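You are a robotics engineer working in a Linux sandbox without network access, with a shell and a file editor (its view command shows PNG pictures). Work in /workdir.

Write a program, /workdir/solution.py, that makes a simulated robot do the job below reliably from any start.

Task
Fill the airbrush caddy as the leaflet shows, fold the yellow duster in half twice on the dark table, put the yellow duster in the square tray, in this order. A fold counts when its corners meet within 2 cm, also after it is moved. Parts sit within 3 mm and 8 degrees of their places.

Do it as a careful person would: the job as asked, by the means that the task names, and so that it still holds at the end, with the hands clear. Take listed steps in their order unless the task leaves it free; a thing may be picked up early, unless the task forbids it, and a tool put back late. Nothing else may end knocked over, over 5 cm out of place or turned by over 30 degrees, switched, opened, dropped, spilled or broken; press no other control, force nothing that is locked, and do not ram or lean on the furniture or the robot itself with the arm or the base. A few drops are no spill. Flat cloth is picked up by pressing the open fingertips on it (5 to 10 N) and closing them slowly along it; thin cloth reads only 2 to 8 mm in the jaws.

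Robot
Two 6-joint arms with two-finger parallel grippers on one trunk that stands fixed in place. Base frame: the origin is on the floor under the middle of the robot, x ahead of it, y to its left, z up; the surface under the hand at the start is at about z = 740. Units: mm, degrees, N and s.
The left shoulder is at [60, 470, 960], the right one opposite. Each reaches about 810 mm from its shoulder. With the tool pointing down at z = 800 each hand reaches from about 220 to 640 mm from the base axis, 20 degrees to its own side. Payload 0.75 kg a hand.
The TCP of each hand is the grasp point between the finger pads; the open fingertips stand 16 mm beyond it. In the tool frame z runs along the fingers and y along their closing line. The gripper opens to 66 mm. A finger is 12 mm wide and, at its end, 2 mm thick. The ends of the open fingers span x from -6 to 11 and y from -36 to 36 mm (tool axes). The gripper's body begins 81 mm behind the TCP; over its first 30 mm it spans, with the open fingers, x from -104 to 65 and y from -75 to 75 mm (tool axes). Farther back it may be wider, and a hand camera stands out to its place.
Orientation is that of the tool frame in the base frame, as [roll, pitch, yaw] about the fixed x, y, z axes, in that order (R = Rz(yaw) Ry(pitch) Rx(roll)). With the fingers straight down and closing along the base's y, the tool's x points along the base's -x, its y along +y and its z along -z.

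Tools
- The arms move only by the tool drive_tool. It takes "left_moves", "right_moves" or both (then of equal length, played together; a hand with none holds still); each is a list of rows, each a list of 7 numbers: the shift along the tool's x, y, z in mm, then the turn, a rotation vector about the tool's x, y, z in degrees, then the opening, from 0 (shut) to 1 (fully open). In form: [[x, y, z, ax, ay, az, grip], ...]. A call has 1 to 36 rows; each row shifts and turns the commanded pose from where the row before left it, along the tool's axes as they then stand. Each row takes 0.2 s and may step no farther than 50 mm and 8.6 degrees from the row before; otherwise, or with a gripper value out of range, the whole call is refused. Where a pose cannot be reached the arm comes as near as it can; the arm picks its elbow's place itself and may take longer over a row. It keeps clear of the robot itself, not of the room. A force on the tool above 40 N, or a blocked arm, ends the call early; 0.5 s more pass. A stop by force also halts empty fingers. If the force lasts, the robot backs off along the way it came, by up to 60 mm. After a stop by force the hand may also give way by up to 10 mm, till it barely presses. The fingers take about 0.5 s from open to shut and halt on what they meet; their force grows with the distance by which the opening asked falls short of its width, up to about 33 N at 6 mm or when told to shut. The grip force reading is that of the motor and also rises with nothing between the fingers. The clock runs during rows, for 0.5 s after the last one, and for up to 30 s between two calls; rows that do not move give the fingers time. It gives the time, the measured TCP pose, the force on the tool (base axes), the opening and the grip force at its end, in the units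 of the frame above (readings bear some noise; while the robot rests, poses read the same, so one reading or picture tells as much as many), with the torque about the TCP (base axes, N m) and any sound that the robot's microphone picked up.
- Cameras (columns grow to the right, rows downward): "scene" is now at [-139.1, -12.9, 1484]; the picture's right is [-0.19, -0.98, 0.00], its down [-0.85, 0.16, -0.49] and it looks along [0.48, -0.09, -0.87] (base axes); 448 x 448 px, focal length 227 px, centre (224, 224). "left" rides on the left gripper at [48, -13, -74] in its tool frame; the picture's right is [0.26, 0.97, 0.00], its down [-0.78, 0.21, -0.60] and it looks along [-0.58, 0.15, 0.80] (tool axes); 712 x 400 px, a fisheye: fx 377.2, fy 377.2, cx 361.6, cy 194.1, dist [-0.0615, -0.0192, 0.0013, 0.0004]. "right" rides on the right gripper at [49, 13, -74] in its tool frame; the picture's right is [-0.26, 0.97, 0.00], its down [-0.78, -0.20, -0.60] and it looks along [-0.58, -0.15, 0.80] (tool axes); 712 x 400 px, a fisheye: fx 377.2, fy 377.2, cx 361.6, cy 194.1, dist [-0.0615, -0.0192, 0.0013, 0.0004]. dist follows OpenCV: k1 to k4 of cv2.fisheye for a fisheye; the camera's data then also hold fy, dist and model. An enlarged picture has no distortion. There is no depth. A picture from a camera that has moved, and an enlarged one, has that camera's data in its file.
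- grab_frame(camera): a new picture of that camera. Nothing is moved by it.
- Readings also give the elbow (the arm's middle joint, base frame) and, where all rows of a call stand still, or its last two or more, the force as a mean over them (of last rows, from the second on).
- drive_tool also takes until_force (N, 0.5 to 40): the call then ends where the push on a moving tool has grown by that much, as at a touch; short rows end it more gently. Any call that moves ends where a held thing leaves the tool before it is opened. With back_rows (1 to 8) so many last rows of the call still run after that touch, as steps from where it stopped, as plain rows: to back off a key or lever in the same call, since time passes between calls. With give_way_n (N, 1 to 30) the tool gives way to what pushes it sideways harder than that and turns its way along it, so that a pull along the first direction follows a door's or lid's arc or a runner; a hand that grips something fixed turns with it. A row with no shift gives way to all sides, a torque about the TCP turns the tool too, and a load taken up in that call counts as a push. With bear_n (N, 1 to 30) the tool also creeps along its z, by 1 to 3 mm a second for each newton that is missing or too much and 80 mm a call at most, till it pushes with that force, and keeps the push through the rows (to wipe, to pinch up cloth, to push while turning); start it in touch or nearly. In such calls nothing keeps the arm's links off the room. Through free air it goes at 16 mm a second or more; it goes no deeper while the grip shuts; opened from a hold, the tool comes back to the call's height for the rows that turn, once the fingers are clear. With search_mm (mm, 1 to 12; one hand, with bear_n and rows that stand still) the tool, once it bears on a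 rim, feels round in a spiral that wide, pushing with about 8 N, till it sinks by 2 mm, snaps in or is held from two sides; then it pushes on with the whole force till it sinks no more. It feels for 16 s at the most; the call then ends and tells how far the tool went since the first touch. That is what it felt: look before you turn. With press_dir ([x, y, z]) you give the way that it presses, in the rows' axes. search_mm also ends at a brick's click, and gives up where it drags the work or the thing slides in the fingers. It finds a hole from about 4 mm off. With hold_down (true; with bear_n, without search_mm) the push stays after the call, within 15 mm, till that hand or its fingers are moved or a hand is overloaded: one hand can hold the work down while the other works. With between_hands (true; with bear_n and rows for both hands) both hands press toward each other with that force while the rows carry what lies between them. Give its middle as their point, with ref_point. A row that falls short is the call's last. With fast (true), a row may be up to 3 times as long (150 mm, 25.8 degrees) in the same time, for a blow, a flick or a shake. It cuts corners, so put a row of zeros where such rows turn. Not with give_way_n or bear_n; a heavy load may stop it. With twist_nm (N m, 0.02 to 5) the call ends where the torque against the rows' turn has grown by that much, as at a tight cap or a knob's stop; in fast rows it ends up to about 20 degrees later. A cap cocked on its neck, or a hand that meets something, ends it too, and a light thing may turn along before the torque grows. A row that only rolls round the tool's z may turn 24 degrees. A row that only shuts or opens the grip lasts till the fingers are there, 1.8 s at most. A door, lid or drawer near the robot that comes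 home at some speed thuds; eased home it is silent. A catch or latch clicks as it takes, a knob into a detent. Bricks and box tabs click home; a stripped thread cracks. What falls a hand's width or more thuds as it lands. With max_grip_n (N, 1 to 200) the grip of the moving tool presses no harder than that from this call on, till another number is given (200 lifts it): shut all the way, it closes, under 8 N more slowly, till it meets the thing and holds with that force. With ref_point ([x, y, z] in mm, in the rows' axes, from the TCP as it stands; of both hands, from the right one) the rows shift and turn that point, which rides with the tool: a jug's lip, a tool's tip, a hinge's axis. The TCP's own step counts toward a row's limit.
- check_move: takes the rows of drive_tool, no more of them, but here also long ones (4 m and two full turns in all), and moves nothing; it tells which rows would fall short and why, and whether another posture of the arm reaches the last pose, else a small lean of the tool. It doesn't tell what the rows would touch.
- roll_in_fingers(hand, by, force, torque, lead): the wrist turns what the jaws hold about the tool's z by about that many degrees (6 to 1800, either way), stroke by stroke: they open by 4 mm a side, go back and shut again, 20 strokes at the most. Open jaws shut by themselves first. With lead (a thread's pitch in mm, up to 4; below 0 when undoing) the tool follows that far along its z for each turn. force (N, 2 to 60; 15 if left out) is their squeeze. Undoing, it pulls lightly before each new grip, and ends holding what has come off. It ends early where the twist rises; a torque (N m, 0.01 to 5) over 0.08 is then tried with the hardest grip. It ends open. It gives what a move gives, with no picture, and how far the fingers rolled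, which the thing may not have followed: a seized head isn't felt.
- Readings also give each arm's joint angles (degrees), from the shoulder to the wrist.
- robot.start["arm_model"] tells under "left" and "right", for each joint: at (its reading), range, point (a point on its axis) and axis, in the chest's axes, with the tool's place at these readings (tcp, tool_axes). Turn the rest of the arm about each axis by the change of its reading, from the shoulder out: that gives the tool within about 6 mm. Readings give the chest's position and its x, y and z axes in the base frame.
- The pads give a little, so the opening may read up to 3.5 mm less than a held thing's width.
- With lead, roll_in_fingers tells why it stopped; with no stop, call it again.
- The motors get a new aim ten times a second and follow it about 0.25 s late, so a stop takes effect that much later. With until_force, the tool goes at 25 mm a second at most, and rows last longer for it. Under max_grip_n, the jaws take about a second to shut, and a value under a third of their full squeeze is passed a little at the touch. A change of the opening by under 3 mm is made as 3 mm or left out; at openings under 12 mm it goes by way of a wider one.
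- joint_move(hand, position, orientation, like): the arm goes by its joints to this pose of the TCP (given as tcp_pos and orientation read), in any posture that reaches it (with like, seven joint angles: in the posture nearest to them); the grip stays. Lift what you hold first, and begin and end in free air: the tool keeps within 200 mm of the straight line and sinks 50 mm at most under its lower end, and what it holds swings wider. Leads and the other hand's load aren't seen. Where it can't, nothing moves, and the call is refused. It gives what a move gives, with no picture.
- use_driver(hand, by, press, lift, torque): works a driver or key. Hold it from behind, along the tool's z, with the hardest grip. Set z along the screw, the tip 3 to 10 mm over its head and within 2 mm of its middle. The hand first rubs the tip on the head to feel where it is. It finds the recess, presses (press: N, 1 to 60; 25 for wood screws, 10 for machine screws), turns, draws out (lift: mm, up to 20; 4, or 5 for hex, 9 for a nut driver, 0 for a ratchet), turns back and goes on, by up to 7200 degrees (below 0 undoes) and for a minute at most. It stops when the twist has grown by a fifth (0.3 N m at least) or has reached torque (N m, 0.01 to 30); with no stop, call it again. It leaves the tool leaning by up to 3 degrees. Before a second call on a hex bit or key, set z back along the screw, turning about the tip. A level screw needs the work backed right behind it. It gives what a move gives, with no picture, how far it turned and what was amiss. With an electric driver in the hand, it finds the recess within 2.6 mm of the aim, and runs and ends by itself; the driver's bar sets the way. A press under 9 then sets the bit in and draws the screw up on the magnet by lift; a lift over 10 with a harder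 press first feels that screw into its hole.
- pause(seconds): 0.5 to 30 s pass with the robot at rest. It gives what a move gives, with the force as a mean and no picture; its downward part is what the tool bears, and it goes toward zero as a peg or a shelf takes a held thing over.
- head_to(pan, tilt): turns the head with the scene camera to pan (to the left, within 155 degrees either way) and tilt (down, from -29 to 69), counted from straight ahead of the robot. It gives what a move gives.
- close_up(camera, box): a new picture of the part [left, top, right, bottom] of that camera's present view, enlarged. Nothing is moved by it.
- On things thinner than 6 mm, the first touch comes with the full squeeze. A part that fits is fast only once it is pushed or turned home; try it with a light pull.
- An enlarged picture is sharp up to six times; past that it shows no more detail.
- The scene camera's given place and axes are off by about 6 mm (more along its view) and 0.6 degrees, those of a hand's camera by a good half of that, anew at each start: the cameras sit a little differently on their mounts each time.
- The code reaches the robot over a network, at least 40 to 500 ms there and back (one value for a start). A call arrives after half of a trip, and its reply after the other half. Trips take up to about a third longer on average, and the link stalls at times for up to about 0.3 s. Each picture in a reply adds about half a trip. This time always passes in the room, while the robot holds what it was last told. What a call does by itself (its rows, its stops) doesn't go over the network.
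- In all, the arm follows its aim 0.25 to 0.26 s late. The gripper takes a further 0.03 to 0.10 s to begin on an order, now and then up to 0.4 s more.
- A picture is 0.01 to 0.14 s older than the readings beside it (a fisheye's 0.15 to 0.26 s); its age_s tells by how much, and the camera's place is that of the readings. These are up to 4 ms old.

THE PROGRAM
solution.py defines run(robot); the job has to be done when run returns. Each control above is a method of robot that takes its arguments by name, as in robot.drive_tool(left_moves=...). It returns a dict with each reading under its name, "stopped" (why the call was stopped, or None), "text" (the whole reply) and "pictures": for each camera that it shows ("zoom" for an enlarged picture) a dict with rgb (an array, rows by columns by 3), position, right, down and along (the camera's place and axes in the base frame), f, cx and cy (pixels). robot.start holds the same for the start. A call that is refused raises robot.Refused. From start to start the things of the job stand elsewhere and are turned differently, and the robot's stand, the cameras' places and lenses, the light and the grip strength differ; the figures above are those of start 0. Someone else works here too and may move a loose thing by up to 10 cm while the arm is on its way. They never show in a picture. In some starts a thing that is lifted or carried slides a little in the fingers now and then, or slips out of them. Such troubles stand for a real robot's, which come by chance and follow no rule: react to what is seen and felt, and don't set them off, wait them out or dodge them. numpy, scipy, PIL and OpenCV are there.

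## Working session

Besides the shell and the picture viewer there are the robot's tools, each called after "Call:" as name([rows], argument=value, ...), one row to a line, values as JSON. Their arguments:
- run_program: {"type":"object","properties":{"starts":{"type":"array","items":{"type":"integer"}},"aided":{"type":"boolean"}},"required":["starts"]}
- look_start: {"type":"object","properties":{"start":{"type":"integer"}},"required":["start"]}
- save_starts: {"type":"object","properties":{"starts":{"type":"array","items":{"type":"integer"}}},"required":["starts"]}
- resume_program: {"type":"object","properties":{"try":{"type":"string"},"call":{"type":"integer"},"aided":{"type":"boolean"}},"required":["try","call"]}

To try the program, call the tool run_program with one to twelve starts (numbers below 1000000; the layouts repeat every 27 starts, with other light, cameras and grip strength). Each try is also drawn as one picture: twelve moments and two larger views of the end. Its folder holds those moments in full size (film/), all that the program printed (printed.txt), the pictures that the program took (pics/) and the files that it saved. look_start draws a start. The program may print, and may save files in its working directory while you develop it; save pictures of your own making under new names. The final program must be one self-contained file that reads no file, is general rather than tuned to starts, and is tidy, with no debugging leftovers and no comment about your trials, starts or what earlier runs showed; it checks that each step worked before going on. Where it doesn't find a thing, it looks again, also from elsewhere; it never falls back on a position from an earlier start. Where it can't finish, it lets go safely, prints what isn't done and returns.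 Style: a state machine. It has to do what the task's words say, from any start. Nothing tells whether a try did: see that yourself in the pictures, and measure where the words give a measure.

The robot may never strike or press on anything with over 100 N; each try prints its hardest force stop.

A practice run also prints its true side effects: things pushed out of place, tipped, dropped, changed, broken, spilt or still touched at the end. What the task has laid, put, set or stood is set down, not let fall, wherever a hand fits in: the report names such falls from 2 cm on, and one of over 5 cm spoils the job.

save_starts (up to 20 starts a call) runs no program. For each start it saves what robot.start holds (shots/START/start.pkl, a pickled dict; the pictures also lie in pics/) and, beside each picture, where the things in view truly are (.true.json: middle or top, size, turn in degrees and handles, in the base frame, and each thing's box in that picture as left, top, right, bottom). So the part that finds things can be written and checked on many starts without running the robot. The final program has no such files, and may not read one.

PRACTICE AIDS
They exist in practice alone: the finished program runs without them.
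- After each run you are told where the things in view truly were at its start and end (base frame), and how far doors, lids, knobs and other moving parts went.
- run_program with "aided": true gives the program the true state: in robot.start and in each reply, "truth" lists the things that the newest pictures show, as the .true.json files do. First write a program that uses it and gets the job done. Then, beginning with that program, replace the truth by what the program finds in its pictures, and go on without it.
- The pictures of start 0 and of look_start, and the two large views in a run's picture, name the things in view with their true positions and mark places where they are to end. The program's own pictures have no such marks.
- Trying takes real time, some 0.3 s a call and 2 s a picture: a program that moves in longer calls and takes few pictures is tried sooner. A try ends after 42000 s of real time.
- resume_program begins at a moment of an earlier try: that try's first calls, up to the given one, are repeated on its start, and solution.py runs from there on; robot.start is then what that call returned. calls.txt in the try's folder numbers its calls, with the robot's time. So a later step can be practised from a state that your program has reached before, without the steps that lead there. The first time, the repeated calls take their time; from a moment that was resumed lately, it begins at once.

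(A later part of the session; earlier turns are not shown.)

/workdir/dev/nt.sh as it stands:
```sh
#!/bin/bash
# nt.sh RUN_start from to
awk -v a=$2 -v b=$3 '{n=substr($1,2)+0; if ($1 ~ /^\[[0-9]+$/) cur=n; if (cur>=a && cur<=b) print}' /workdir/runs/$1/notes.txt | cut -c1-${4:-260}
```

```bash
cd /workdir/dev; ./nt.sh 043_start1810 120 560 200 | grep -v "search \|line \|over hole\|merit\|STATE\|in hand" | cut -c1-190 | head -120
```

```text
[122 289s] entered 6.96 [ 0.78  0.16 -6.96] [-6.2  4.3  1.6]
[123 291s] bottom -0.35 [-0.69  0.35  0.35] [10.1 -7.2  1. ]
[126 295s] RESULT needle oil bottle [0.68 0.18] True
[126 295s] PLAN nozzle pot left True 5.58 19.0 [ 0.39 -0.15 -0.91] [610.42 129.69 759.  ] [  44.     59.68   48.34  -13.22   47.02 -150.52] [ 27.51  57.06  51.65  18.8   52.1  127.77]
[138 325s] at grasp 0.81 [ 0.36 -1.17  3.89]
[138 325s] TROUBLE fill the fingers do not get round the nozzle pot
[139 328s] RESULT nozzle pot [92.61  1.39] True
[148 339s]   found brass hose coupler [434.09  14.37 747.83] [0.02 1.   0.07] 0.94 [0.65 0.53 0.02] rival 0.85
[148 339s] FIND 7 of 7 [] 13 s
[148 339s] PLAN nozzle pot left True 6.03 19.0 [ 0.53 -0.01 -0.85] [610.42 129.69 759.  ] [  48.32   60.85   48.82  -31.22   48.21 -116.8 ] [ 24.34  57.47  53.78  31.83  51.62 107.62]
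[158 377s] at grasp 0.82 [ 0.12  0.26 -0.46]
[159 379s] closed 17.9 19.0 30.6
[172 413s] entered 9.46 [-0.48 -0.78 -9.46] [-11.    6.9   4.7]
[173 415s] bottom 5.46 [-1.76  6.18 -5.46] [ 6.7 -3.3  8. ]
[174 417s] bottom 4.41 [-2.26  7.61 -4.41] [-0.7 -1.1 10.7]
[177 422s] RESULT nozzle pot [2.81 3.09] True
[179 429s]   seated nozzle pot 0.31 [0.29 0.86]
[181 434s]   seated nozzle pot 0.48 [0.78 0.84]
[183 440s]   seated nozzle pot 0.28 [0.38 0.9 ]
[183 440s] PLAN nozzle pot left True 2.88 19.0 [ 0.22 -0.14 -0.97] [610.42 129.69 759.  ] [32.81 60.34 42.58 -1.38 58.96 11.87] [33.35 59.71 43.98 -2.11 57.37  3.31]
[185 444s] TROUBLE fill the nozzle pot is not where it was expected
[186 446s] RESULT nozzle pot [2.81 3.09] True
[188 448s]   seated nozzle pot 0.32 [0.33 1.4 ]
[190 453s]   seated nozzle pot None None
[192 458s]   seated nozzle pot 0.33 [1.1  1.57]
[200 466s]   found nozzle pot [605.02 126.11 781.6 ] [ 0.78 -0.62 -0.11] 0.96 [0.69 0.83 0.04] rival 0.9
[200 466s]   found brass hose coupler [434.18  14.38 747.67] [0.01 1.   0.06] 0.91 [0.64 0.52 0.03] rival 0.84
[200 466s] FIND 7 of 7 [] 15 s
[202 490s]   examined nozzle pot 0.94 0.93 [606.7  128.66 780.65  -0.41   0.91   0.01] [606.   128.63 781.3    0.49  -0.87  -0.08]
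[204 499s]   examined nozzle pot 0.85 0.77 [606.7  128.66 780.65  -0.41   0.91   0.01] [608.16 132.9  782.14   0.31  -0.93  -0.16]
[206 510s]   examined nozzle pot 0.77 0.7 [606.7  128.66 780.65  -0.41   0.91   0.01] [606.31 126.51 780.68   0.23  -0.97   0.02]
[206 510s] PLAN nozzle pot left True 13.95 19.0 [ 0.21 -0.52 -0.83] [610.42 129.69 759.  ] [ 25.55  51.1   67.08  34.57  38.31 -63.4 ] [  41.14   48.65   85.97 -103.22   22.72  -57.89]
[214 535s] at grasp 1.64 [ 0.09 -0.27 -1.68]
[215 538s] closed 0.0 19.0 24.3
[216 539s] TROUBLE fill the fingers did not close on the nozzle pot
[217 542s] RESULT nozzle pot [ 8.41 87.6 ] True
[225 548s]   found nozzle pot [604.32 125.86 782.56] [ 0.81 -0.56 -0.2 ] 0.95 [0.72 0.83 0.05] rival 0.91
[225 548s]   found brass hose coupler [434.14  14.45 747.68] [0.02 1.   0.06] 0.92 [0.65 0.51 0.02] rival 0.8
[225 548s] FIND 7 of 7 [] 16 s
[227 574s]   examined nozzle pot 1.09 0.95 [604.46 128.19 784.25   0.6   -0.72  -0.36] [607.19 127.79 780.66  -0.39   0.92  -0.02]
[229 582s]   examined nozzle pot 0.83 0.75 [607.19 127.79 780.66  -0.39   0.92  -0.02] [604.46 128.19 784.25   0.6   -0.72  -0.36]
[231 594s]   examined nozzle pot 0.8 0.72 [605.4  126.59 780.75  -0.26   0.97   0.02] [605.99 126.15 780.84   0.22  -0.98   0.03]
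[231 594s] PLAN nozzle pot left False 13.2 19.0 [ 0.14 -0.54 -0.83] [495.14 251.23 750.  ] [ 25.13  54.63  60.5   34.21  45.03 109.15] [ 45.38  62.92  57.9  -43.68  93.46 134.99]
[233 608s] TROUBLE fill the nozzle pot is not where it was expected
[234 611s] RESULT nozzle pot [ 9.74 88.67] True
[242 618s]   found nozzle pot [604.92 126.12 781.65] [ 0.78 -0.61 -0.11] 0.97 [0.71 0.83 0.04] rival 0.81
[242 618s]   found brass hose coupler [434.35  14.42 747.48] [0.01 1.   0.04] 0.89 [0.63 0.52 0.04] rival 0.83
[242 618s] FIND 7 of 7 [] 9 s
[244 637s]   examined nozzle pot 0.93 0.93 [606.52 128.41 781.61   0.48  -0.87  -0.11] [606.85 128.12 781.42  -0.47   0.88   0.09]
[246 644s]   examined nozzle pot 0.97 0.8 [605.81 126.4  780.86  -0.27   0.96   0.03] [609.49 131.13 782.09   0.32  -0.93  -0.16]
[246 644s] PLAN nozzle pot left False 13.31 19.0 [ 0.18 -0.63 -0.75] [475.37 151.19 750.  ] [23.57 53.3  66.83 47.81 39.87 96.55] [  23.73   62.86   53.04   39.4    87.21 -126.76]
[249 662s] TROUBLE fill the nozzle pot is not where it was expected
[250 665s] RESULT nozzle pot [ 9.69 88.03] True
[258 672s]   found nozzle pot [604.34 125.77 782.56] [ 0.81 -0.55 -0.2 ] 0.94 [0.7  0.84 0.05] rival 0.91
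[258 672s]   found brass hose coupler [434.26  14.44 747.5 ] [0.02 1.   0.04] 0.89 [0.63 0.52 0.04] rival 0.81
[258 672s] FIND 7 of 7 [] 12 s
[260 693s]   examined nozzle pot 1.02 0.92 [604.9  128.37 783.87   0.6   -0.74  -0.32] [607.44 127.86 780.63  -0.41   0.91  -0.01]
[262 702s]   examined nozzle pot 0.79 0.73 [604.9  128.37 783.87   0.6   -0.74  -0.32] [607.17 128.07 780.88   0.42  -0.91  -0.04]
[264 712s]   examined nozzle pot 0.77 0.75 [605.24 126.07 780.92  -0.26   0.97  -0.04] [604.9  128.37 783.87   0.6   -0.74  -0.32]
[264 712s] PLAN nozzle pot left False 14.85 19.0 [ 0.16 -0.59 -0.8 ] [495.55  71.23 750.  ] [ 23.82  53.22  65.07  41.21  42.28 101.64] [  26.97   58.95   65.06   61.2    63.96 -116.4 ]
[266 727s] TROUBLE fill the nozzle pot is not where it was expected
[267 730s] RESULT nozzle pot [10.13 92.3 ] True
[275 737s]   found nozzle pot [605.01 126.14 781.58] [ 0.79 -0.6  -0.11] 0.98 [0.71 0.83 0.04] rival 0.9
[275 737s]   found brass hose coupler [434.17  14.43 747.6 ] [0.01 1.   0.05] 0.92 [0.65 0.52 0.03] rival 0.84
[275 737s] FIND 7 of 7 [] 14 s
[277 760s]   examined nozzle pot 0.98 0.96 [605.39 128.13 783.21   0.59  -0.77  -0.26] [607.44 127.75 780.66  -0.43   0.9    0.01]
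[279 768s]   examined nozzle pot 0.77 0.75 [605.39 128.13 783.21   0.59  -0.77  -0.26] [610.62 129.29 781.02   0.1   -0.99   0.05]
[281 778s]   examined nozzle pot 0.76 0.73 [605.24 126.57 781.04   0.29  -0.96  -0.05] [605.39 128.13 783.21   0.59  -0.77  -0.26]
[281 778s] TROUBLE fill no way to take the nozzle pot
[281 778s] RESULT brass hose coupler [234.99  87.06] False
[289 798s]   found nozzle pot [604.99 126.16 781.72] [ 0.8  -0.59 -0.12] 0.97 [0.71 0.83 0.05] rival 0.85
[289 798s]   found brass hose coupler [434.1   14.39 747.82] [0.02 1.   0.07] 0.92 [0.64 0.53 0.02] rival 0.87
[289 798s] FIND 7 of 7 [] 14 s
[291 821s]   examined brass hose coupler 1.26 0.95 [434.62  14.14 747.86  -0.17  -0.98   0.07] [434.63  13.5  747.61   0.12   0.99   0.05]
[291 821s] PLAN brass hose coupler right False 14.42 14.0 [ 0.08  0.67 -0.73] [495.55  71.23 750.  ] [42.81 49.58 84.13 68.58 28.13 86.27] [51.48 57.85 59.27 -2.96 19.91  3.86]
[295 840s] calibrate right 1 True [ 5.15 -0.06 -0.02] [-0.42  0.41 -0.26  0.26  0.67 -1.69]
[297 854s] calibrate right 2 True [ 5.13 -0.06 -0.02] [-0.22  0.33 -0.34  0.21  0.87 -1.52]
[300 864s] calibrate right 3 True [ 5.19 -0.06 -0.02] [-0.31  0.36 -0.4   0.19  0.87 -1.54]
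[311 894s] at grasp 2.52 [ 0.02  0.03 -0.03]
[312 897s] closed 12.5 14.0 30.8
[319 913s] set down -0.18 [-0.17  0.63  0.18]
[322 917s] RESULT brass hose coupler [150.39   0.18] True
[322 917s] PLAN brass hose coupler left True 1.52 14.0 [ 0.18 -0.21 -0.96] [610.33 167.69 759.  ] [43.45 47.59 70.38  1.32 43.44 -8.63] [ 26.52  58.1   47.49  11.14  60.44 -48.48]
[333 943s] at grasp 1.62 [-0.64 -2.38  1.43]
[334 945s] closed 12.5 14.0 31.5
[340 956s] entered 8.26 [ 0.88 -0.61 -8.26] [-2.6  1.9  1.8]
[341 958s] bottom 0.96 [-0.74  0.85 -0.96] [-0.8  1.5  3.1]
[344 963s] RESULT brass hose coupler [0.41 0.46] True
[344 963s] PLAN cleaner bottle left True 0.74 30.0 [ 0.09 -0.11 -0.99] [655.87 285.79 759.  ] [54.73 39.66 80.78 -1.92 48.54  4.79] [18.05 59.22 40.68 -0.77 69.24 -2.29]
[349 975s] at grasp 0.99 [ 0.4  -0.23 -0.7 ]
[350 977s] closed 28.5 30.0 30.7
[362 1000s] entered 8.16 [ 0.5  -0.97 -8.16] [-12.8   4.5  -0.3]
[363 1002s] bottom 1.5 [-0.76  0.61 -1.5 ] [ 2.7 -1.   1.5]
[364 1004s] bottom -1.27 [-1.6  -0.17  1.27] [ 5.6 -2.   9.1]
[367 1008s] RESULT cleaner bottle [0.89 0.38] True
[367 1008s] PLAN green paint bottle left True 2.82 24.0 [-0.45 -0.26 -0.86] [656.3   93.79 759.  ] [33.78 56.86 54.36 26.1  81.8  56.61] [  36.16   61.33   44.04  -13.4    41.26 -157.87]
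[372 1020s] at grasp 1.0 [ 0.07  0.32 -0.74]
[373 1022s] closed 22.4 24.0 30.6
[379 1041s] entered 5.68 [ 1.62 -0.63 -5.68] [-7.8  6.5  1. ]
[380 1043s] bottom -0.25 [0.11 0.23 0.25] [10.5 -8.2 -1.4]
[383 1048s] RESULT green paint bottle [0.39 0.48] True
[383 1048s] PLAN blue paint bottle left True 2.82 24.0 [-0.08 -0.52 -0.85] [656.19 140.79 759.  ] [ 43.07  62.26  45.65  29.76  54.59 108.59] [ 24.34  58.7   49.22  23.43  45.09 131.02]
[392 1073s] at grasp 0.88 [ 0.4   0.33 -0.03]
[393 1076s] closed 22.4 24.0 30.8
[399 1088s] entered 7.57 [ 0.56 -0.7  -7.57] [ 2.3 -0.7  3.4]
[400 1090s] bottom -0.74 [0.03 0.49 0.74] [-10.5   4.    3. ]
[403 1095s] RESULT blue paint bottle [0.65 0.27] True
[403 1095s] PLAN yellow paint bottle left True 1.64 24.0 [-0.38  0.08 -0.92] [656.09 187.79 759.  ] [ 36.84  30.76 106.07   8.84  62.05  20.38] [ 21.58  58.08  47.6   16.63  53.62 133.42]
[411 1113s] at grasp 1.14 [ 0.08 -0.09  0.43]
[412 1116s] closed 22.4 24.0 30.5
[425 1144s] entered 7.22 [ 0.12 -0.4  -7.22] [-8.7  4.3  1.4]
[426 1145s] bottom -0.31 [-1.09  1.2   0.31] [ 3.2 -0.3  4.5]
[429 1150s] RESULT yellow paint bottle [1.16 0.62] True
[429 1150s] PLAN red paint bottle left True 1.28 24.0 [ 0.06 -0.27 -0.96] [655.98 234.79 759.  ] [ 43.5   18.56 126.75  23.66  20.44 -59.14] [23.7  57.43 46.35 -4.95 58.2  14.62]
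[437 1170s] at grasp 1.37 [0.11 0.12 0.02]
[438 1173s] closed 22.4 24.0 31.1
[443 1185s] entered 7.24 [ 0.8  -0.16 -7.24] [-9.3  4.8  0.1]
[444 1187s] bottom -0.57 [-1.02 -1.03  0.57] [12.3 -4.4 -1.5]
[447 1191s] RESULT red paint bottle [1.38 0.65] True
[455 1199s] review airbrush 1.01 [0.63 0.68 0.14]
```

```bash
cd /workdir/dev; ./nt.sh 043_start1810 126 178 200 | grep -v "search caddy\|STATE" | cut -c1-190 | head -70; ls ../runs/043_start1810/ov | awk -F_ '$1>=126 && $1<=178' | tr '\n' ' '
```

```text
[126 295s]   search needle oil bottle [ 0.72  0.29  0.3  -0.1  -0.16  1.87] 0.86 92
[126 295s]   merit 1.08 [0.83 0.95 0.39] [ 5.04 -0.07 -0.02]
[126 295s] RESULT needle oil bottle [0.68 0.18] True
[126 295s] PLAN nozzle pot left True 5.58 19.0 [ 0.39 -0.15 -0.91] [610.42 129.69 759.  ] [  44.     59.68   48.34  -13.22   47.02 -150.52] [ 27.51  57.06  51.65  18.8   52.1  127.77]
[129 312s]   search nozzle pot [ 1.42 -0.18  0.08 -0.42  0.02  0.19] 0.71 132
[129 312s]   merit 1.41 [0.89 0.9  0.01] [ 4.79 -0.07 -0.02]
[134 318s]   search nozzle pot [ 0.01 -0.05 -0.06 -0.68  0.17  0.47] 0.66 132
[134 318s]   merit 1.4 [0.88 0.91 0.01] [ 4.84 -0.07 -0.02]
[138 325s] at grasp 0.81 [ 0.36 -1.17  3.89]
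[138 325s] TROUBLE fill the fingers do not get round the nozzle pot
[139 328s] RESULT nozzle pot [92.61  1.39] True
[148 339s]   found brass hose coupler [434.09  14.37 747.83] [0.02 1.   0.07] 0.94 [0.65 0.53 0.02] rival 0.85
[148 339s] FIND 7 of 7 [] 13 s
[148 339s] PLAN nozzle pot left True 6.03 19.0 [ 0.53 -0.01 -0.85] [610.42 129.69 759.  ] [  48.32   60.85   48.82  -31.22   48.21 -116.8 ] [ 24.34  57.47  53.78  31.83  51.62 107.62]
[151 367s]   search nozzle pot [ 1.05 -0.11 -0.16 -0.58 -0.42  0.99] 0.7 133
[151 367s]   merit 1.42 [0.9  0.82 0.01] [ 4.79 -0.07 -0.02]
[155 372s]   search nozzle pot [ 0.38 -0.1  -0.34 -0.34 -0.55  0.51] 0.67 131
[155 372s]   merit 1.45 [0.93 0.77 0.01] [ 4.84 -0.07 -0.02]
[158 377s] at grasp 0.82 [ 0.12  0.26 -0.46]
[159 379s] closed 17.9 19.0 30.6
[162 396s]   search nozzle pot [-0.15 -1.8  -0.53 -4.4  -0.13 -0.46] 0.87 103
[162 396s] in hand [ 1.2   0.48  1.36 -0.86  4.34  0.05] 0.87 17.5
[164 398s]   search nozzle pot [-0.13 -0.14 -0.13 -0.33  0.22  0.03] 0.9 117
[164 398s] in hand [ 0.05  0.15  0.17 -0.23  0.28 -0.15] 0.9 17.5
[164 398s]   line 1.13 -1.05 3.78 [-0.08  1.03  0.14 -0.12  0.17 -0.01]
[165 401s]   line -0.64 0.82 -0.29 [ 0.4   1.55 -0.7  -0.45  0.18  0.64]
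[166 403s]   line 0.73 0.12 -2.09 [-0.12  2.5  -0.13 -0.36  0.07  0.61]
[167 404s]   line 1.59 0.38 -0.52 [-0.16  2.66 -0.25 -0.35  0.39  0.31]
[168 406s]   line -0.9 0.58 2.63 [-0.09  2.61 -0.23 -0.44 -0.18  0.36]
[169 408s]   line 1.78 1.18 4.6 [-0.1   2.71 -0.9  -0.75  0.92  0.63]
[170 409s]   line -0.68 1.98 5.57 [-0.19  2.72 -0.56 -0.51  0.47  0.42]
[171 411s] over hole 0 -0.27 0.09 5.92 1.38
[172 413s] entered 9.46 [-0.48 -0.78 -9.46] [-11.    6.9   4.7]
[173 415s] bottom 5.46 [-1.76  6.18 -5.46] [ 6.7 -3.3  8. ]
[174 417s] bottom 4.41 [-2.26  7.61 -4.41] [-0.7 -1.1 10.7]
[177 422s]   search nozzle pot [ 0.11  2.41 -0.   -2.32  2.05 -1.03] 0.51 104
[177 422s]   merit 0.56 [0.37 0.85 0.48] [ 5.24 -0.07 -0.02]
[177 422s] RESULT nozzle pot [2.81 3.09] True
126_060.jpg 129_061.jpg 134_062.jpg 148_063.jpg 148_064.jpg 148_064.pkl 151_065.jpg 155_066.jpg 162_067.jpg 162_068.jpg 164_069.jpg 164_070.jpg 177_071.jpg 
```

```bash
cd /workdir; cat src/40_arm.py
```

```text
# -------------------------------------------------------------------- arms

class Trouble(Exception):
    """A step did not work as planned."""


class Link:
    """The robot's controls and its newest readings."""

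    def __init__(self, robot):
        self.robot, self.readings = robot, robot.start

    def call(self, control, **arguments):
        try:
            reply = getattr(self.robot, control)(**arguments)
        except self.robot.Refused as refusal:
            raise Trouble(f'{control} was refused: {refusal}') from refusal
        if 'left_tcp_pos' in reply:
            self.readings = reply
        return reply


def hinge(axis, degrees):
    """Rotations about one base axis, for any array of angles."""
    cross = np.cross(np.eye(3), axis)
    radians = np.asarray(degrees)[..., None, None] * RAD
    return np.eye(3) + np.sin(radians) * cross + (1 - np.cos(radians)) * cross @ cross


class Chain:
    """An arm's kinematics as its motors read them. Works on stacks of poses and of joint angles."""
    UPPER_ARM, FOREARM, HAND = np.array([59.55, 0, 300]), 300.0, 199.74

    def __init__(self, side):
        self.side, self.shoulder = side, np.array([60, 470 * side, 960.0])

    def forward(self, q):
        q = np.moveaxis(q, -1, 0)
        upper = hinge(Z, -self.side * q[0]) @ hinge(Y, q[1])
        fore = upper @ hinge(Y, q[2])
        tool = fore @ hinge(Z, -self.side * q[3]) @ hinge(Y, q[4]) @ hinge(Z, -self.side * q[5])
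        T = np.tile(np.eye(4), q.shape[1:] + (1, 1))
        T[..., :3, :3] = tool
        T[..., :3, 3] = self.shoulder + upper @ self.UPPER_ARM + fore[..., 2] * self.FOREARM + tool[..., 2] * self.HAND
        return T

    def joints(self, T):
        """Joint angles with the elbow up; the elbow is straight where the pose is out of reach."""
        x, y, z = np.moveaxis(T[..., :3, 3] - T[..., :3, 2] * self.HAND - self.shoulder, -1, 0)
        upper, crook = norm(self.UPPER_ARM), np.arctan2(self.UPPER_ARM[0], self.UPPER_ARM[2])
        cosine = (x * x + y * y + z * z - upper ** 2 - self.FOREARM ** 2) / (2 * upper * self.FOREARM)
        bend = np.arccos(np.clip(cosine, -1, 1))
        lift = np.arctan2(np.hypot(x, y), z) - np.arctan2(self.FOREARM * np.sin(bend), upper + self.FOREARM * np.cos(bend))
        swivel = np.arctan2(y, x)
        wrist = hinge(Y, -(lift + bend) / RAD) @ hinge(Z, -swivel / RAD) @ T[..., :3, :3]
        return np.stack([-self.side * swivel, lift - crook, bend + crook,
                         -self.side * np.arctan2(wrist[..., 1, 2], wrist[..., 0, 2]),
                         np.arccos(np.clip(wrist[..., 2, 2], -1, 1)),
                         -self.side * np.arctan2(wrist[..., 2, 1], -wrist[..., 2, 0])], -1) / RAD


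class Calibration:
    """A Kalman filter for how the true hand and its camera lie off the readings."""
    OFFSET, SAG, BASE, MOUNT, LOCAL = slice(0, 6), slice(6, 12), slice(12, 18), slice(18, 24), slice(24, 30)
    LOCAL_DOUBT = spread(1.5, 0.3)

    def __init__(self, chain, mount):
        self.chain, self.mount, self.state = chain, mount, np.zeros(30)
        self.doubt = block_diag(np.eye(6) * 2.0 ** 2, np.eye(6) * 0.6 ** 2, spread([7, 7, 3], [0.25, 0.25, 0.7]),
                                spread([2.2, 2.2, 5.5], 0.35, mount[:3, :3]), self.LOCAL_DOUBT)

    def bend(self, q, state):
        """What the true joint angles have over the read ones: offsets, and sag under the arm's weight."""
        _, upper, elbow, roll, pitch, _ = np.moveaxis(q * RAD, -1, 0)
        fore = upper + elbow
        loads = [0 * fore, 0.6 * (np.sin(upper + 0.2) + np.sin(fore)), np.sin(fore),
                 np.sin(fore) * np.sin(roll) * np.sin(pitch),
                 np.cos(fore) * np.sin(pitch) + np.sin(fore) * np.cos(roll) * np.cos(pitch), 0 * fore]
        return state[self.OFFSET] + state[self.SAG] * np.stack(loads, -1)

    def base(self, state):
        shoulder = pose(position=self.chain.shoulder)
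        return twisted(shoulder, state[self.BASE]) @ inverse(shoulder)

    def tool(self, q, state=None):
        state = self.state if state is None else state
        return twisted(self.base(state) @ self.chain.forward(q + self.bend(q, state)), state[self.LOCAL])

    def joints(self, T):
        true = self.chain.joints(inverse(self.base(self.state)) @ twisted(T, -self.state[self.LOCAL]))
        return true - self.bend(true - self.bend(true, self.state), self.state)

    def camera(self, q, state=None):
        state = self.state if state is None else state
        return self.tool(q, state) @ twisted(self.mount, state[self.MOUNT])

    def sensitivity(self, apparent):
        """How the state changes `apparent(state)`, a pose."""
        now = apparent(self.state)
        return np.array([twist_between(now, apparent(self.state + 0.01 * e)) / 0.01 for e in np.eye(30)]).T

    def learn(self, H, doubt, twist, information):
        """Take in that a thing, expected with covariance `doubt`, was seen off by `twist`."""
        weight = np.linalg.inv(doubt)
        gain = self.doubt @ H.T @ weight
        self.state = self.state - gain @ twist
        self.doubt = self.doubt - gain @ (doubt - np.linalg.inv(weight + information)) @ gain.T

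    def wander(self, travel):
        """The error that the joint model leaves changes as the arm moves."""
        keep = np.ones(30)
        keep[self.LOCAL] = np.exp(-travel / 400 - 0.002)
        self.state, self.doubt = self.state * keep, self.doubt * np.outer(keep, keep)
        self.doubt[self.LOCAL, self.LOCAL] += self.LOCAL_DOUBT * (1 - keep[-1] ** 2)


def eased(count):
    t = np.arange(1, count + 1) / count
    return t * t * (3 - 2 * t)


def row_count(A, B, pace):
    """How many rows an eased move takes at a share of the top speed."""
    twist = twist_between(A, B)
    return int(np.ceil(1 + 1.5 * max(norm(twist[:3]) / 45, norm(twist[3:]) / 8) / pace))


def straight(A, B, pace=0.6, count=None):
    twist = twist_between(A, B)
    return np.array([twisted(A, twist * t) for t in eased(count or row_count(A, B, pace))])


class Arm:
    """One arm. Poses are true tool poses in the world; routes are lists of read joint angles."""
    LOWEST = np.array([-150, -90, 19, -160, 8, -172])
    HIGHEST = np.array([150, 68.5, 165, 160, 122, 172])
    STIFFNESS = 1.4     # N m per degree
    WIDEST, LEAST_STEP = 66.0, 0.025

    def __init__(self, link, name):
        self.link, self.name, self.side = link, name, 1 if name == 'left' else -1
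        self.chain = Chain(self.side)
        self.lens = link.robot.start['pictures'][name]
        self.calibration = Calibration(self.chain, inverse(self.read_pose()) @ camera_pose(self.lens))
        self.calibrated, self.knows_duster, self.last_look = False, False, self.q
        # Friction: what each joint reads over its command after moving down (row 0) or up (row 1).
        self.lag = np.array([[0.3, 1.8, 1.1, 0.25, 0.15, 0.35], [-0.3, 0.2, 0.1, -0.25, -0.15, -0.35]])
        self.aim, self.aim_known = self.chain.forward(self.q - self.lag.mean(0)), False
        self.grip, self.held, self.parked = 1.0, None, False
        self.tones = np.float32([5.25, -0.04, 0])

    def read(self, key):
        return self.link.readings[f'{self.name}_{key}']

    def read_pose(self):
        return pose(Rotation.from_euler('xyz', self.read('orientation'), degrees=True).as_matrix(), self.read('tcp_pos'))

    @property
    def q(self):
        coarse = np.delete(np.array(self.read('joint angles'), float), 2)
        fine = self.chain.joints(self.read_pose())
        return fine if abs(fine - coarse).max() < 2 else coarse

    @property
    def T(self):
        return self.calibration.tool(self.q)

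    def uncertainty(self, T):
        """The standard deviation of the tool's place at a pose, in mm."""
        q = self.calibration.joints(T)
        H = self.calibration.sensitivity(lambda state: self.calibration.tool(q, state))[:3]
        return np.sqrt(np.linalg.eigvalsh(H @ self.calibration.doubt @ H.T)[-1])

    @property
    def opening(self):
        return self.read('opening')

    def margin(self, q):
        """Degrees to the nearest limit of each joint."""
        return np.minimum(q - self.LOWEST, self.HIGHEST - q)

    def route(self, poses):
        q = self.calibration.joints(poses)
        if self.margin(q).min() < -1.4 or abs(np.diff(np.vstack([self.q, q]), axis=0)).max() > 60:
            raise Trouble('a pose is out of reach')
        return q

    def aims(self, route, relax):
        """Commanded poses that lead the joints along a route in spite of their friction.
        With `relax`, joints that have no way to go are commanded so that they stay well stuck."""
        lag, before, out = self.q - self.chain.joints(self.aim), self.q, []
        if relax:
            lag[2:] = self.lag.mean(0)[2:]
        for q in route:
            moving = abs(q - before) > self.LEAST_STEP
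            lag = np.where(moving, self.lag[(q > before) * 1, np.arange(6)], lag)
            before = np.where(moving, q, before)
            out.append(self.chain.forward(before - lag))
        return out

    def learn_lag(self, before, route):
        """Update the friction estimate from where a free move ended."""
        lag = self.q - self.chain.joints(self.aim)
        steps = np.diff(np.vstack([before, route]), axis=0)
        for joint, asked in enumerate(steps.T):
            tail = np.cumsum(asked[::-1])
            if abs(tail).max() > self.LEAST_STEP:
                up = int(tail[np.argmax(abs(tail) > self.LEAST_STEP)] > 0)
                change = lag[joint] - self.lag[up, joint]
                self.lag[up, joint] += 0.6 * change
                self.lag[1 - up, joint] += 0.3 * change * (len(route) > 8)
        middle, half = self.lag.mean(0), np.maximum((self.lag[0] - self.lag[1]) / 2, 0.02)
        self.lag = middle + np.outer((1, -1), half)

    def follow(self, route, opening=None, free=True, **options):
        return drive({self: route}, opening, free, **options)

    def move(self, T, opening=None, pace=0.6, free=True, **options):
        """Go straight to a pose."""
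        return self.follow(self.route(straight(self.T, T, pace)), opening, free, **options)

    def miss(self, T, point):
        """How far a point of the tool is from where the pose T would put it."""
        return carry(T, point) - carry(self.T, point)

    def settle(self, T, point=(0, 0, 10), within=0.6, tries=3):
        """Correct the pose until a point of the tool is in its place."""
        if norm(twist_between(self.T, T)[3:]) > 1.5:
            self.move(T, pace=0.3)
        settle({self: carry(T, point)}, point, within, tries)

    def levers(self, q, point):
        """How a point of the tool moves for a degree of each joint."""
        places = [carry(self.calibration.tool(q + step), point) for step in np.vstack([np.zeros(6), np.eye(6) / 10])]
        return 10 * (places[1:] - places[0]).T

    def nudge(self, point, goal):
        """A short route that takes a point of the tool to a goal; the wrist, which sticks, is left alone."""
        J = self.levers(self.q, point)[:, :3]
        step = np.r_[np.linalg.solve(J.T @ J + 0.3 * np.eye(3), J.T @ (goal - carry(self.T, point))), 0, 0, 0]
        return self.q + step * np.array([[0.5], [1]])

    def shoulder_step(self, point, goal):
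        """The step of the two shoulder joints, which alone move smoothly, that takes a point of the tool to the height
        and bearing of a goal; and by how much it then falls short of the goal."""
        step, outward = np.zeros(6), unit((goal - self.chain.shoulder) * (1, 1, 0))
        for _ in range(2):
            *turns, short = np.linalg.solve(np.c_[self.levers(self.q + step, point)[:, :2], outward],
                                            goal - carry(self.calibration.tool(self.q + step), point))
            step[:2] += turns
        return step, short

    def line_up(self, point, goal, height):
        """Hold a point of the tool at a height over a goal, so that the shoulder's lift alone lowers it onto that."""
        for _ in range(7):
            (step, short), J = self.shoulder_step(point, goal), self.levers(self.q, point)
            note('  line', short, step[0] * norm(J[:, 0]), carry(self.T, point)[2] - goal[2], self.q - self.chain.joints(self.aim))  # dev
            if abs(short) < 0.55 and abs(step[0]) * norm(J[:, 0]) < 0.4:
                return
            fixes = np.array([np.linalg.solve(J[:, [0, 1, joint]], goal - carry(self.T, point) - J @ step) for joint in (2, 3, 4)])
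            joint = 2 + np.argmin(abs(fixes[:, 2]) * (3, 1.3, 1))
            away = np.zeros(6)
            if abs(short) >= 0.55:
                step[[0, 1, joint]] += np.clip(fixes[joint - 2], -3, 3)
                # A joint that sticks ends where it should only at the end of a brisk move.
                away[joint] = 1.3 * np.sign(J[2, joint])
            step[1] += height / J[2, 1]
            step[1] *= abs(step[1] * J[2, 1]) > 2
            self.follow(self.q + step + np.outer((1, 1, 0) if away.any() else (0,), away), relax=True)

    def jump(self, q):
        """Go by joint_move, which also tells the commanded pose anew."""
        aim = self.chain.forward(q - self.lag.mean(0))
        reply = self.link.call('joint_move', hand=self.name, position=aim[:3, 3].tolist(),
                               orientation=Rotation.from_matrix(aim[:3, :3]).as_euler('xyz', degrees=True).tolist(),
                               like=np.insert(q, 2, 0).tolist())
        self.aim, self.aim_known = aim, not reply['stopped']

    def pushing(self, poses, force):
        """A route that asks the soft joints so far beyond poses that the tool pushes with a force on what it touches."""
        route = self.route(np.array(poses))
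        return route + force @ self.levers(route[-1], np.zeros(3)) / RAD / 1000 / self.STIFFNESS

    def check_hold(self, width):
        if self.opening < width - 6:
            name, self.held = self.held.name, None
            raise Trouble(f'the {name} has slipped from the fingers')

    def set_opening(self, opening, **options):
        self.follow([self.q], opening, False, **options)

    def look(self, points):
        """An enlarged picture of the hand camera that holds the points."""
        self.calibration.wander(abs(self.q - self.last_look) @ (8, 8, 6, 4, 4, 2))
        self.last_look = self.q
        T, lens = self.calibration.camera(self.q), self.lens
        local = carry(inverse(T), points)
        off_axis = np.minimum(np.arctan2(norm(local[:, :2]), local[:, 2]), 1.0)
        radius = off_axis * (1 + np.polyval([*lens['dist'][::-1], 0], off_axis ** 2))
        uv = unit(local[:, :2]) * radius[:, None] * lens['f'] + (lens['cx'], lens['cy'])
        size = np.array(lens['rgb'].shape[1::-1])
        half = np.minimum(np.clip(np.ptp(uv, axis=0).max() / 2 + 6, 65, 260), size / 2)
        centre = np.clip((uv.min(0) + uv.max(0)) / 2, half, size - half)
        box = np.r_[centre - half, centre + half].astype(int).tolist()
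        picture = self.link.call('close_up', camera=self.name, box=box)['pictures']['zoom']
        view = View(picture['rgb'], picture['f'], (picture['cx'], picture['cy']), T,
                    Thing('fingers', Fingers(self.opening), self.T))
        balance(view, self.tones)
        return view

    def observe(self, view, thing, others=(), least=0.5):
        """Find a thing near its expected pose, and learn about the arm from it. Gives the thing as seen, or None."""
        calibration, q = self.calibration, self.q
        seen_from_camera = inverse(view.T) @ thing.T
        H = calibration.sensitivity(lambda state: calibration.camera(q, state) @ seen_from_camera)
        doubt = H @ calibration.doubt @ H.T + thing.doubt
        found = search(thing, view, doubt, others)
        if found.found < least or found.count < 20:
            return None
        if surprise(thing.T, found.T, doubt) < 45:
            calibration.learn(H, doubt, twist_between(thing.T, found.T), found.information / 4)
        correction = calibration.camera(q) @ inverse(view.T)
        view.T, view.hand = calibration.camera(q), view.hand.at(self.T)
        seen = thing.at(correction @ found.T)
        seen.doubt = np.linalg.inv(np.linalg.inv(thing.doubt) + found.information / 20) + spread(0.7, 0.7)
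        return seen

    def find_fingertips(self):
        """Learn where the hand camera sits from the fingertips in its picture."""
        calibration, tips = self.calibration, Thing('fingertips', Fingertips(self.opening), np.eye(4))
        view = self.look(carry(self.T, [(x, y, 16) for x in (-25, 20) for y in (-55, 55)]))
        view.T, view.hand = twisted(calibration.mount, calibration.state[calibration.MOUNT]), None
        H = calibration.sensitivity(lambda state: twisted(calibration.mount, state[calibration.MOUNT]) @ inverse(view.T))
        doubt = H @ calibration.doubt @ H.T + spread(0.15, 0.2)
        found = search(tips, view, doubt)
        if found.found > 0.6:
            calibration.learn(H, doubt, twist_between(tips.T, found.T), found.information / 4)
        return found.found > 0.6


def drive(routes, opening=None, free=True, expect_stop=False, relax=False, **options):
    """Play routes of equal length for one or both arms. `opening` is one width or one for each row."""
    arms = list(routes)
    link, before = arms[0].link, [arm.q for arm in arms]
    aims = [arm.aims(routes[arm], relax) for arm in arms]
    rows = [[] for _ in arms]
    for index, goals in enumerate(zip(*aims)):
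        twists = [twist_between(arm.aim, goal) for arm, goal in zip(arms, goals)]
        pieces = int(max(max(norm(twist[:3]) / 49, norm(twist[3:]) / 8.5) for twist in twists)) + 1
        for arm, twist, moves in zip(arms, twists, rows):
            if opening is not None:
                arm.grip = float(np.clip(np.broadcast_to(opening, len(aims[0]))[index] / arm.WIDEST, 0, 1))
            for _ in range(pieces):
                moves.append([*(twist[:3] @ arm.aim[:3, :3] / pieces), *(twist[3:] @ arm.aim[:3, :3] / pieces), arm.grip])
                arm.aim = twisted(arm.aim, twist / pieces)
    for arm, moves in zip(arms, rows):
        moves.append([0, 0, 0, 0, 0, 0, arm.grip])
        arm.parked = False
    calls = np.array_split(np.array(rows), (len(rows[0]) + 35) // 36, axis=1)
    for call in calls:
        try:
            reply = link.call('drive_tool', **options, **{f'{arm.name}_moves': moves.tolist() for arm, moves in zip(arms, call)})
            short = max(map(float, re.findall(r'short by ([\d.]+) mm', reply['text'])), default=0)
            stopped = reply['stopped'] or (short > 4 and 'a pose was not reached')
        except Trouble as refusal:
            stopped = str(refusal)
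        if stopped:
            for arm in arms:
                arm.aim, arm.aim_known = arm.chain.forward(arm.q - arm.lag.mean(0)), False
            if expect_stop:
                return stopped
            raise Trouble(f'the move was stopped: {stopped}')
    if free:
        for arm, q in zip(arms, before):
            arm.learn_lag(q, routes[arm])
    return None


def settle(goals, point, within, tries, weights=(1, 1, 0.5)):
    """Correct one or both arms until a point of each tool is at its goal."""
    for _ in range(tries):
        routes = {arm: arm.nudge(point, goal) for arm, goal in goals.items()
                  if norm((goal - carry(arm.T, point)) * weights) >= within}
        if routes:
            drive(routes)
```

```bash
cd /workdir/dev; cat > an33.py <<'EOF'
import sys,glob,re,numpy as np
rows=[]
num=lambda s:[float(x) for x in re.findall(r'-?\d+\.?\d*(?:e-?\d+)?',s)]
for run in sys.argv[1:]:
    for f in sorted(glob.glob(f'/workdir/runs/{run}_*/notes.txt')):
        name=None;last=None;low=9;inh=None;att=0
        for l in open(f):
            m=re.match(r'\[(\d+) (\d+)s\] (.*)',l)
            if not m: continue
            t=m.group(3).strip()
            if t.startswith('PLAN'):
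                name=re.match(r'PLAN (.*?) (left|right) (True|False)',t).group(1);last=None;low=9
            elif t.startswith('line'): low=min(low,num(t)[2])
            elif t.startswith('over hole'): att=num(t)[0]; low=min(low,num(t)[3])
            elif t.startswith('in hand'): inh=num(t)[6]
            elif t.startswith('bottom') or t.startswith('entered'): last=(int(m.group(1)),num(t))
            elif t.startswith('merit'): merit=num(t)[:1]
            elif t.startswith('RESULT') and last:
                r=num(t)
                rows.append((f.split('/')[3],last[0],name,last[1][0],np.hypot(*last[1][1:3]),last[1][6],low,att,inh,merit,r));last=None
A=np.array([r[3:9] for r in rows],float)
print(len(rows))
for k,n in enumerate(['height','lateral','fz','low','att','inh']): print(n,np.percentile(A[:,k],[0,1,5,50,95,99,100]).round(2))
for r in rows:
    if r[3]>1.6 or r[4]>3 or (r[9] and r[9][0]<0.7) or not r[10] or r[10][0]>2.5: print(r[0],r[1],r[2],'h%.1f lat%.1f fz%.0f low%.1f att%d inh%.2f'%r[3:9],r[9],r[10])
for n in sorted({r[2] for r in rows}):
    print(n,'inh',np.percentile([r[8] for r in rows if r[2]==n],[0,5,25,50]).round(2),'merit',np.percentile([r[9][0] for r in rows if r[2]==n and r[9]],[0,5,25,50]).round(2))
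EOF
ls ../runs | cut -c1-3 | uniq -c | tail -16 | tr '\n' ' '; for r in 030 031 032 033 034 035 036 037 038 039 040 041 042 043; do echo -n "$r:$(cat ../runs/${r}_*/notes.txt | grep -c 'over hole') "; done; echo; python an33.py 035 036 037 038 039 040 041 042 043
```

```text
     12 028      12 029      12 030      12 031       1 032       1 033       1 034       1 035      12 036      12 037      12 038      12 039      12 040      12 041      12 042      12 043 030:26 031:29 032:0 033:0 034:0 035:0 036:25 037:17 038:19 039:18 040:40 041:36 042:30 043:144 
221
height [-2.95 -1.86 -1.1  -0.41  1.    2.84  4.41]
lateral [0.08 0.17 0.31 0.92 2.1  5.89 9.95]
fz [-3.7  -2.8  -1.5   4.8  10.7  13.38 16.4 ]
low [-4.17 -2.41 -1.03  2.16  5.92  7.16  9.  ]
att [0. 0. 0. 0. 1. 1. 6.]
inh [0.57 0.62 0.7  0.87 0.95 0.97 0.98]
036_start4574 32 large colour cup h0.1 lat1.3 fz-3 low0.8 att0 inh0.89 [1.33] [150.3, 1.03]
036_start4574 50 needle oil bottle h-0.0 lat0.9 fz3 low-0.5 att0 inh0.96 [0.9] [247.78, 0.79]
036_start4622 37 moisture trap h-0.1 lat1.3 fz3 low4.7 att0 inh0.95 [0.95] [319.04, 0.52]
036_start4679 37 moisture trap h-0.8 lat1.3 fz5 low2.4 att0 inh0.97 [1.3] [147.6, 1.61]
036_start4679 57 nozzle pot h-0.4 lat1.5 fz9 low2.6 att0 inh0.84 [1.2] [395.07, 1.04]
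036_start4710 35 moisture trap h-0.2 lat0.5 fz8 low2.3 att0 inh0.90 [1.17] [340.79, 0.22]
036_start4741 38 moisture trap h-0.1 lat0.7 fz-0 low2.8 att0 inh0.92 [0.62] [387.84, 1.04]
036_start4741 64 cleaner bottle h-1.0 lat1.5 fz5 low2.0 att0 inh0.93 [1.19] [348.71, 0.75]
036_start4762 34 nozzle pot h-0.8 lat0.9 fz2 low2.3 att0 inh0.91 [1.19] [260.73, 1.51]
036_start4762 57 brass hose coupler h1.0 lat2.5 fz13 low3.8 att0 inh0.94 [0.87] [338.09, 0.39]
036_start4831 36 large colour cup h0.1 lat1.7 fz3 low0.3 att0 inh0.83 [1.3] [308.11, 0.69]
036_start4851 41 nozzle pot h-0.9 lat0.1 fz9 low3.9 att0 inh0.91 [1.09] [360.85, 1.03]
037_start4932 42 nozzle pot h-1.0 lat0.7 fz4 low2.4 att1 inh0.89 [1.09] [360.89, 0.78]
037_start4986 32 nozzle pot h-1.1 lat0.7 fz9 low6.5 att0 inh0.86 [1.06] [360.88, 1.06]
037_start5040 49 nozzle pot h0.3 lat1.1 fz4 low8.0 att0 inh0.87 [1.11] [360.87, 0.92]
037_start5175 30 nozzle pot h-0.9 lat0.9 fz7 low2.9 att0 inh0.84 [1.07] [360.85, 1.11]
038_start5256 35 nozzle pot h-0.3 lat0.9 fz-2 low5.0 att0 inh0.90 [1.06] [360.81, 0.94]
038_start5256 68 small colour cup h-0.2 lat0.7 fz6 low4.8 att0 inh0.81 [1.3] [360.83, 0.94]
038_start5310 30 nozzle pot h-0.7 lat0.7 fz3 low5.7 att0 inh0.85 [1.02] [360.86, 0.83]
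038_start5364 47 nozzle pot h-1.1 lat0.6 fz8 low5.4 att0 inh0.81 [1.09] [360.88, 0.99]
038_start5499 31 nozzle pot h-0.6 lat1.0 fz7 low5.7 att0 inh0.85 [1.07] [360.9, 1.09]
039_start5562 35 nozzle pot h-0.3 lat1.3 fz2 low1.7 att0 inh0.93 [1.24] [306.76, 0.96]
039_start5655 30 moisture trap h-0.8 lat1.1 fz5 low4.7 att0 inh0.95 [1.22] [340.62, 0.32]
039_start5695 35 large colour cup h-0.1 lat0.8 fz-1 low4.9 att0 inh0.86 [1.14] [308.19, 0.56]
039_start5702 35 moisture trap h-0.7 lat0.9 fz2 low-0.0 att0 inh0.95 [0.77] [319.21, 0.42]
039_start5742 39 nozzle pot h-0.5 lat0.8 fz7 low3.2 att0 inh0.87 [1.09] [360.9, 1.0]
039_start5823 32 nozzle pot h-0.3 lat1.3 fz6 low3.5 att0 inh0.88 [1.05] [360.92, 0.89]
040_start5904 33 nozzle pot h-1.2 lat1.1 fz9 low3.9 att0 inh0.89 [0.99] [360.88, 0.94]
040_start5917 33 small colour cup h0.4 lat0.7 fz8 low2.5 att0 inh0.73 [1.34] [287.07, 25.31]
040_start5917 57 brass hose coupler h-0.6 lat1.1 fz8 low2.3 att0 inh0.86 [0.97] [214.95, 4.28]
040_start5917 74 blue paint bottle h-0.3 lat0.6 fz2 low3.1 att0 inh0.88 [1.28] [300.9, 1.01]
040_start5917 94 yellow paint bottle h-0.8 lat1.2 fz8 low2.5 att0 inh0.86 [1.25] [289.57, 1.06]
040_start5949 29 small colour cup h-0.3 lat1.4 fz6 low4.3 att0 inh0.80 [1.32] [208.19, 25.45]
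040_start5949 111 brass hose coupler h2.6 lat6.2 fz13 low1.2 att6 inh0.62 [0.49] [205.67, 2.57]
040_start5949 133 blue paint bottle h-0.7 lat1.0 fz6 low-0.2 att0 inh0.81 [1.15] [368.12, 1.22]
040_start5978 36 large colour cup h-0.5 lat0.5 fz6 low1.1 att0 inh0.87 [1.32] [150.37, 1.22]
040_start5978 78 needle oil bottle h-0.7 lat0.4 fz6 low-2.5 att0 inh0.98 [0.85] [246.46, 27.86]
040_start6010 35 moisture trap h-0.2 lat1.4 fz3 low3.4 att0 inh0.97 [0.72] [387.81, 0.87]
040_start6010 99 cleaner bottle h-0.9 lat0.5 fz5 low2.3 att0 inh0.89 [1.09] [348.64, 0.85]
040_start6068 53 small colour cup h-0.1 lat0.9 fz8 low4.8 att0 inh0.74 [1.3] [126.27, 88.11]
040_start6099 38 large colour cup h-0.7 lat0.7 fz-1 low2.5 att0 inh0.88 [1.2] [163.71, 0.89]
040_start6099 62 nozzle pot h1.0 lat3.3 fz2 low2.3 att0 inh0.80 [1.07] [239.47, 26.06]
040_start6099 85 brass hose coupler h1.2 lat0.9 fz5 low3.0 att0 inh0.84 [0.76] [240.43, 1.16]
040_start6105 34 nozzle pot h0.7 lat2.5 fz3 low3.6 att0 inh0.80 [0.91] [417.16, 21.93]
040_start6105 57 cleaner bottle h0.3 lat0.8 fz-3 low1.9 att0 inh0.89 [1.2] [325.95, 0.78]
040_start6135 32 large colour cup h-0.8 lat1.1 fz10 low4.6 att0 inh0.86 [1.31] [266.85, 1.22]
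040_start6135 54 needle oil bottle h-1.0 lat0.9 fz5 low3.8 att0 inh0.69 [1.2] [235.4, 1.05]
040_start6135 72 nozzle pot h-0.7 lat0.8 fz6 low4.4 att0 inh0.91 [1.02] [129.07, 1.11]
041_start6220 51 nozzle pot h-0.9 lat0.6 fz5 low9.0 att0 inh0.91 [1.17] [257.72, 23.26]
041_start6220 78 brass hose coupler h1.2 lat1.5 fz12 low3.9 att0 inh0.83 [0.88] [338.03, 0.17]
041_start6253 53 moisture trap h0.2 lat0.7 fz3 low6.9 att0 inh0.93 [0.67] [387.93, 1.01]
041_start6253 80 cleaner bottle h0.7 lat0.7 fz1 low1.6 att0 inh0.90 [1.24] [348.74, 0.69]
041_start6268 46 small colour cup h-0.6 lat1.8 fz-1 low1.7 att1 inh0.63 [1.31] [286.84, 21.71]
041_start6268 74 brass hose coupler h0.3 lat0.7 fz1 low2.4 att0 inh0.74 [0.89] [215.04, 4.33]
041_start6268 119 blue paint bottle h-1.0 lat1.1 fz3 low-1.3 att1 inh0.76 [1.27] [300.99, 1.01]
041_start6268 138 yellow paint bottle h-0.3 lat1.8 fz-1 low3.8 att0 inh0.77 [1.26] [289.57, 0.85]
041_start6300 33 small colour cup h0.1 lat1.0 fz-1 low5.3 att0 inh0.80 [1.3] [208.19, 25.15]
041_start6300 58 brass hose coupler h-0.4 lat0.4 fz-3 low6.4 att0 inh0.75 [0.89] [205.71, 2.55]
041_start6300 124 blue paint bottle h-0.7 lat0.9 fz3 low6.6 att0 inh0.82 [1.14] [367.89, 0.83]
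041_start6329 33 large colour cup h-0.5 lat1.5 fz4 low1.7 att0 inh0.93 [1.35] [150.19, 1.17]
041_start6329 50 needle oil bottle h-0.5 lat1.2 fz3 low0.6 att0 inh0.97 [0.88] [247.95, 1.11]
041_start6363 41 nozzle pot h-1.0 lat1.0 fz10 low1.9 att0 inh0.90 [1.11] [360.77, 1.16]
041_start6392 62 small colour cup h-0.6 lat0.8 fz7 low5.0 att0 inh0.85 [1.27] [127.06, 92.14]
041_start6423 36 large colour cup h-0.6 lat1.5 fz3 low3.1 att0 inh0.77 [1.22] [163.76, 0.73]
041_start6423 53 nozzle pot h2.9 lat9.9 fz12 low5.3 att0 inh0.79 [5.31] [239.23, 25.17]
041_start6423 85 brass hose coupler h1.3 lat0.9 fz5 low4.1 att0 inh0.93 [0.61] [240.55, 1.23]
041_start6426 50 nozzle pot h-0.7 lat1.3 fz4 low-0.6 att1 inh0.84 [1.15] [306.59, 1.14]
041_start6461 32 moisture trap h-0.1 lat1.3 fz2 low2.2 att0 inh0.94 [1.25] [147.49, 1.68]
041_start6461 51 nozzle pot h-1.0 lat0.7 fz7 low3.9 att0 inh0.93 [1.17] [394.96, 1.07]
042_start6481 39 large colour cup h-0.8 lat0.8 fz6 low2.4 att0 inh0.81 [1.29] [93.21, 0.75]
042_start6481 59 nozzle pot h-0.7 lat0.9 fz3 low1.0 att0 inh0.91 [0.87] [234.99, 88.16]
042_start6481 121 cleaner bottle h-1.1 lat1.0 fz8 low1.2 att0 inh0.96 [1.16] [245.42, 0.93]
042_start6509 35 large colour cup h-0.7 lat0.5 fz8 low1.9 att0 inh0.84 [1.32] [252.9, 87.18]
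042_start6537 37 nozzle pot h1.9 lat3.0 fz11 low4.3 att0 inh0.90 [1.01] [416.96, 22.36]
042_start6537 61 cleaner bottle h-0.6 lat0.6 fz-2 low-0.3 att0 inh0.91 [1.17] [325.76, 0.9]
042_start6566 37 moisture trap h-1.0 lat0.8 fz8 low1.7 att0 inh0.89 [0.77] [318.95, 0.61]
042_start6628 30 small colour cup h0.6 lat0.7 fz5 low5.4 att0 inh0.75 [1.29] [221.35, 0.99]
042_start6628 50 blue paint bottle h-0.1 lat0.3 fz7 low0.5 att0 inh0.75 [1.04] [327.51, 0.72]
042_start6656 65 moisture trap h-0.2 lat0.6 fz4 low3.3 att0 inh0.92 [1.24] [327.23, 0.12]
042_start6656 85 small colour cup h0.1 lat0.9 fz4 low4.9 att0 inh0.82 [1.36] [292.67, 1.12]
042_start6684 37 needle oil bottle h-0.1 lat1.2 fz6 low3.2 att1 inh0.71 [0.91] [220.41, 0.66]
042_start6684 59 nozzle pot h-0.9 lat0.4 fz5 low1.3 att0 inh0.89 [1.18] [166.72, 1.36]
042_start6713 53 green paint bottle h0.6 lat1.4 fz2 low1.0 att0 inh0.68 [1.03] [261.68, 1.26]
042_start6745 67 large colour cup h0.1 lat1.1 fz5 low3.0 att0 inh0.89 [1.11] [278.44, 0.88]
042_start6745 87 blue paint bottle h-0.1 lat0.5 fz6 low-0.3 att0 inh0.97 [1.3] [295.45, 0.97]
042_start6802 59 large colour cup h-0.8 lat1.9 fz-2 low3.5 att0 inh0.65 [0.9] [308.2, 0.53]
043_start1710 195 brass hose coupler h3.6 lat4.8 fz13 low4.0 att0 inh0.62 [0.53] [4.5, 2.32]
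043_start1710 218 brass hose coupler h-3.0 lat1.5 fz3 low5.7 att0 inh0.57 [0.58] [5.18, 3.04]
043_start1710 248 brass hose coupler h0.0 lat1.1 fz2 low1.5 att0 inh0.70 [0.41] [0.49, 0.91]
043_start1773 156 nozzle pot h2.8 lat4.1 fz16 low4.9 att0 inh0.91 [1.01] [0.46, 0.84]
043_start1774 214 brass hose coupler h0.5 lat3.3 fz8 low1.2 att0 inh0.74 [0.71] [0.68, 1.11]
043_start1806 208 brass hose coupler h2.0 lat2.1 fz16 low2.4 att0 inh0.88 [0.84] [1.18, 0.88]
043_start1810 174 nozzle pot h4.4 lat7.9 fz11 low-2.1 att0 inh0.90 [0.56] [2.81, 3.09]
blue paint bottle inh [0.73 0.75 0.81 0.86] merit [0.92 1.   1.14 1.21]
brass hose coupler inh [0.57 0.62 0.74 0.8 ] merit [0.41 0.49 0.72 0.85]
cleaner bottle inh [0.86 0.88 0.89 0.9 ] merit [1.09 1.13 1.15 1.18]
green paint bottle inh [0.68 0.7  0.81 0.85] merit [0.87 0.89 1.   1.07]
large colour cup inh [0.65 0.73 0.81 0.85] merit [0.9  1.09 1.21 1.28]
moisture trap inh [0.68 0.81 0.88 0.92] merit [0.62 0.68 0.77 1.19]
needle oil bottle inh [0.67 0.68 0.71 0.86] merit [0.81 0.84 0.91 1.15]
nozzle pot inh [0.79 0.8  0.86 0.89] merit [0.56 0.91 1.06 1.09]
red paint bottle inh [0.77 0.78 0.85 0.88] merit [0.93 0.96 1.18 1.23]
small colour cup inh [0.63 0.73 0.75 0.81] merit [1.18 1.2  1.22 1.27]
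yellow paint bottle inh [0.74 0.76 0.83 0.86] merit [0.97 0.98 1.15 1.21]
```

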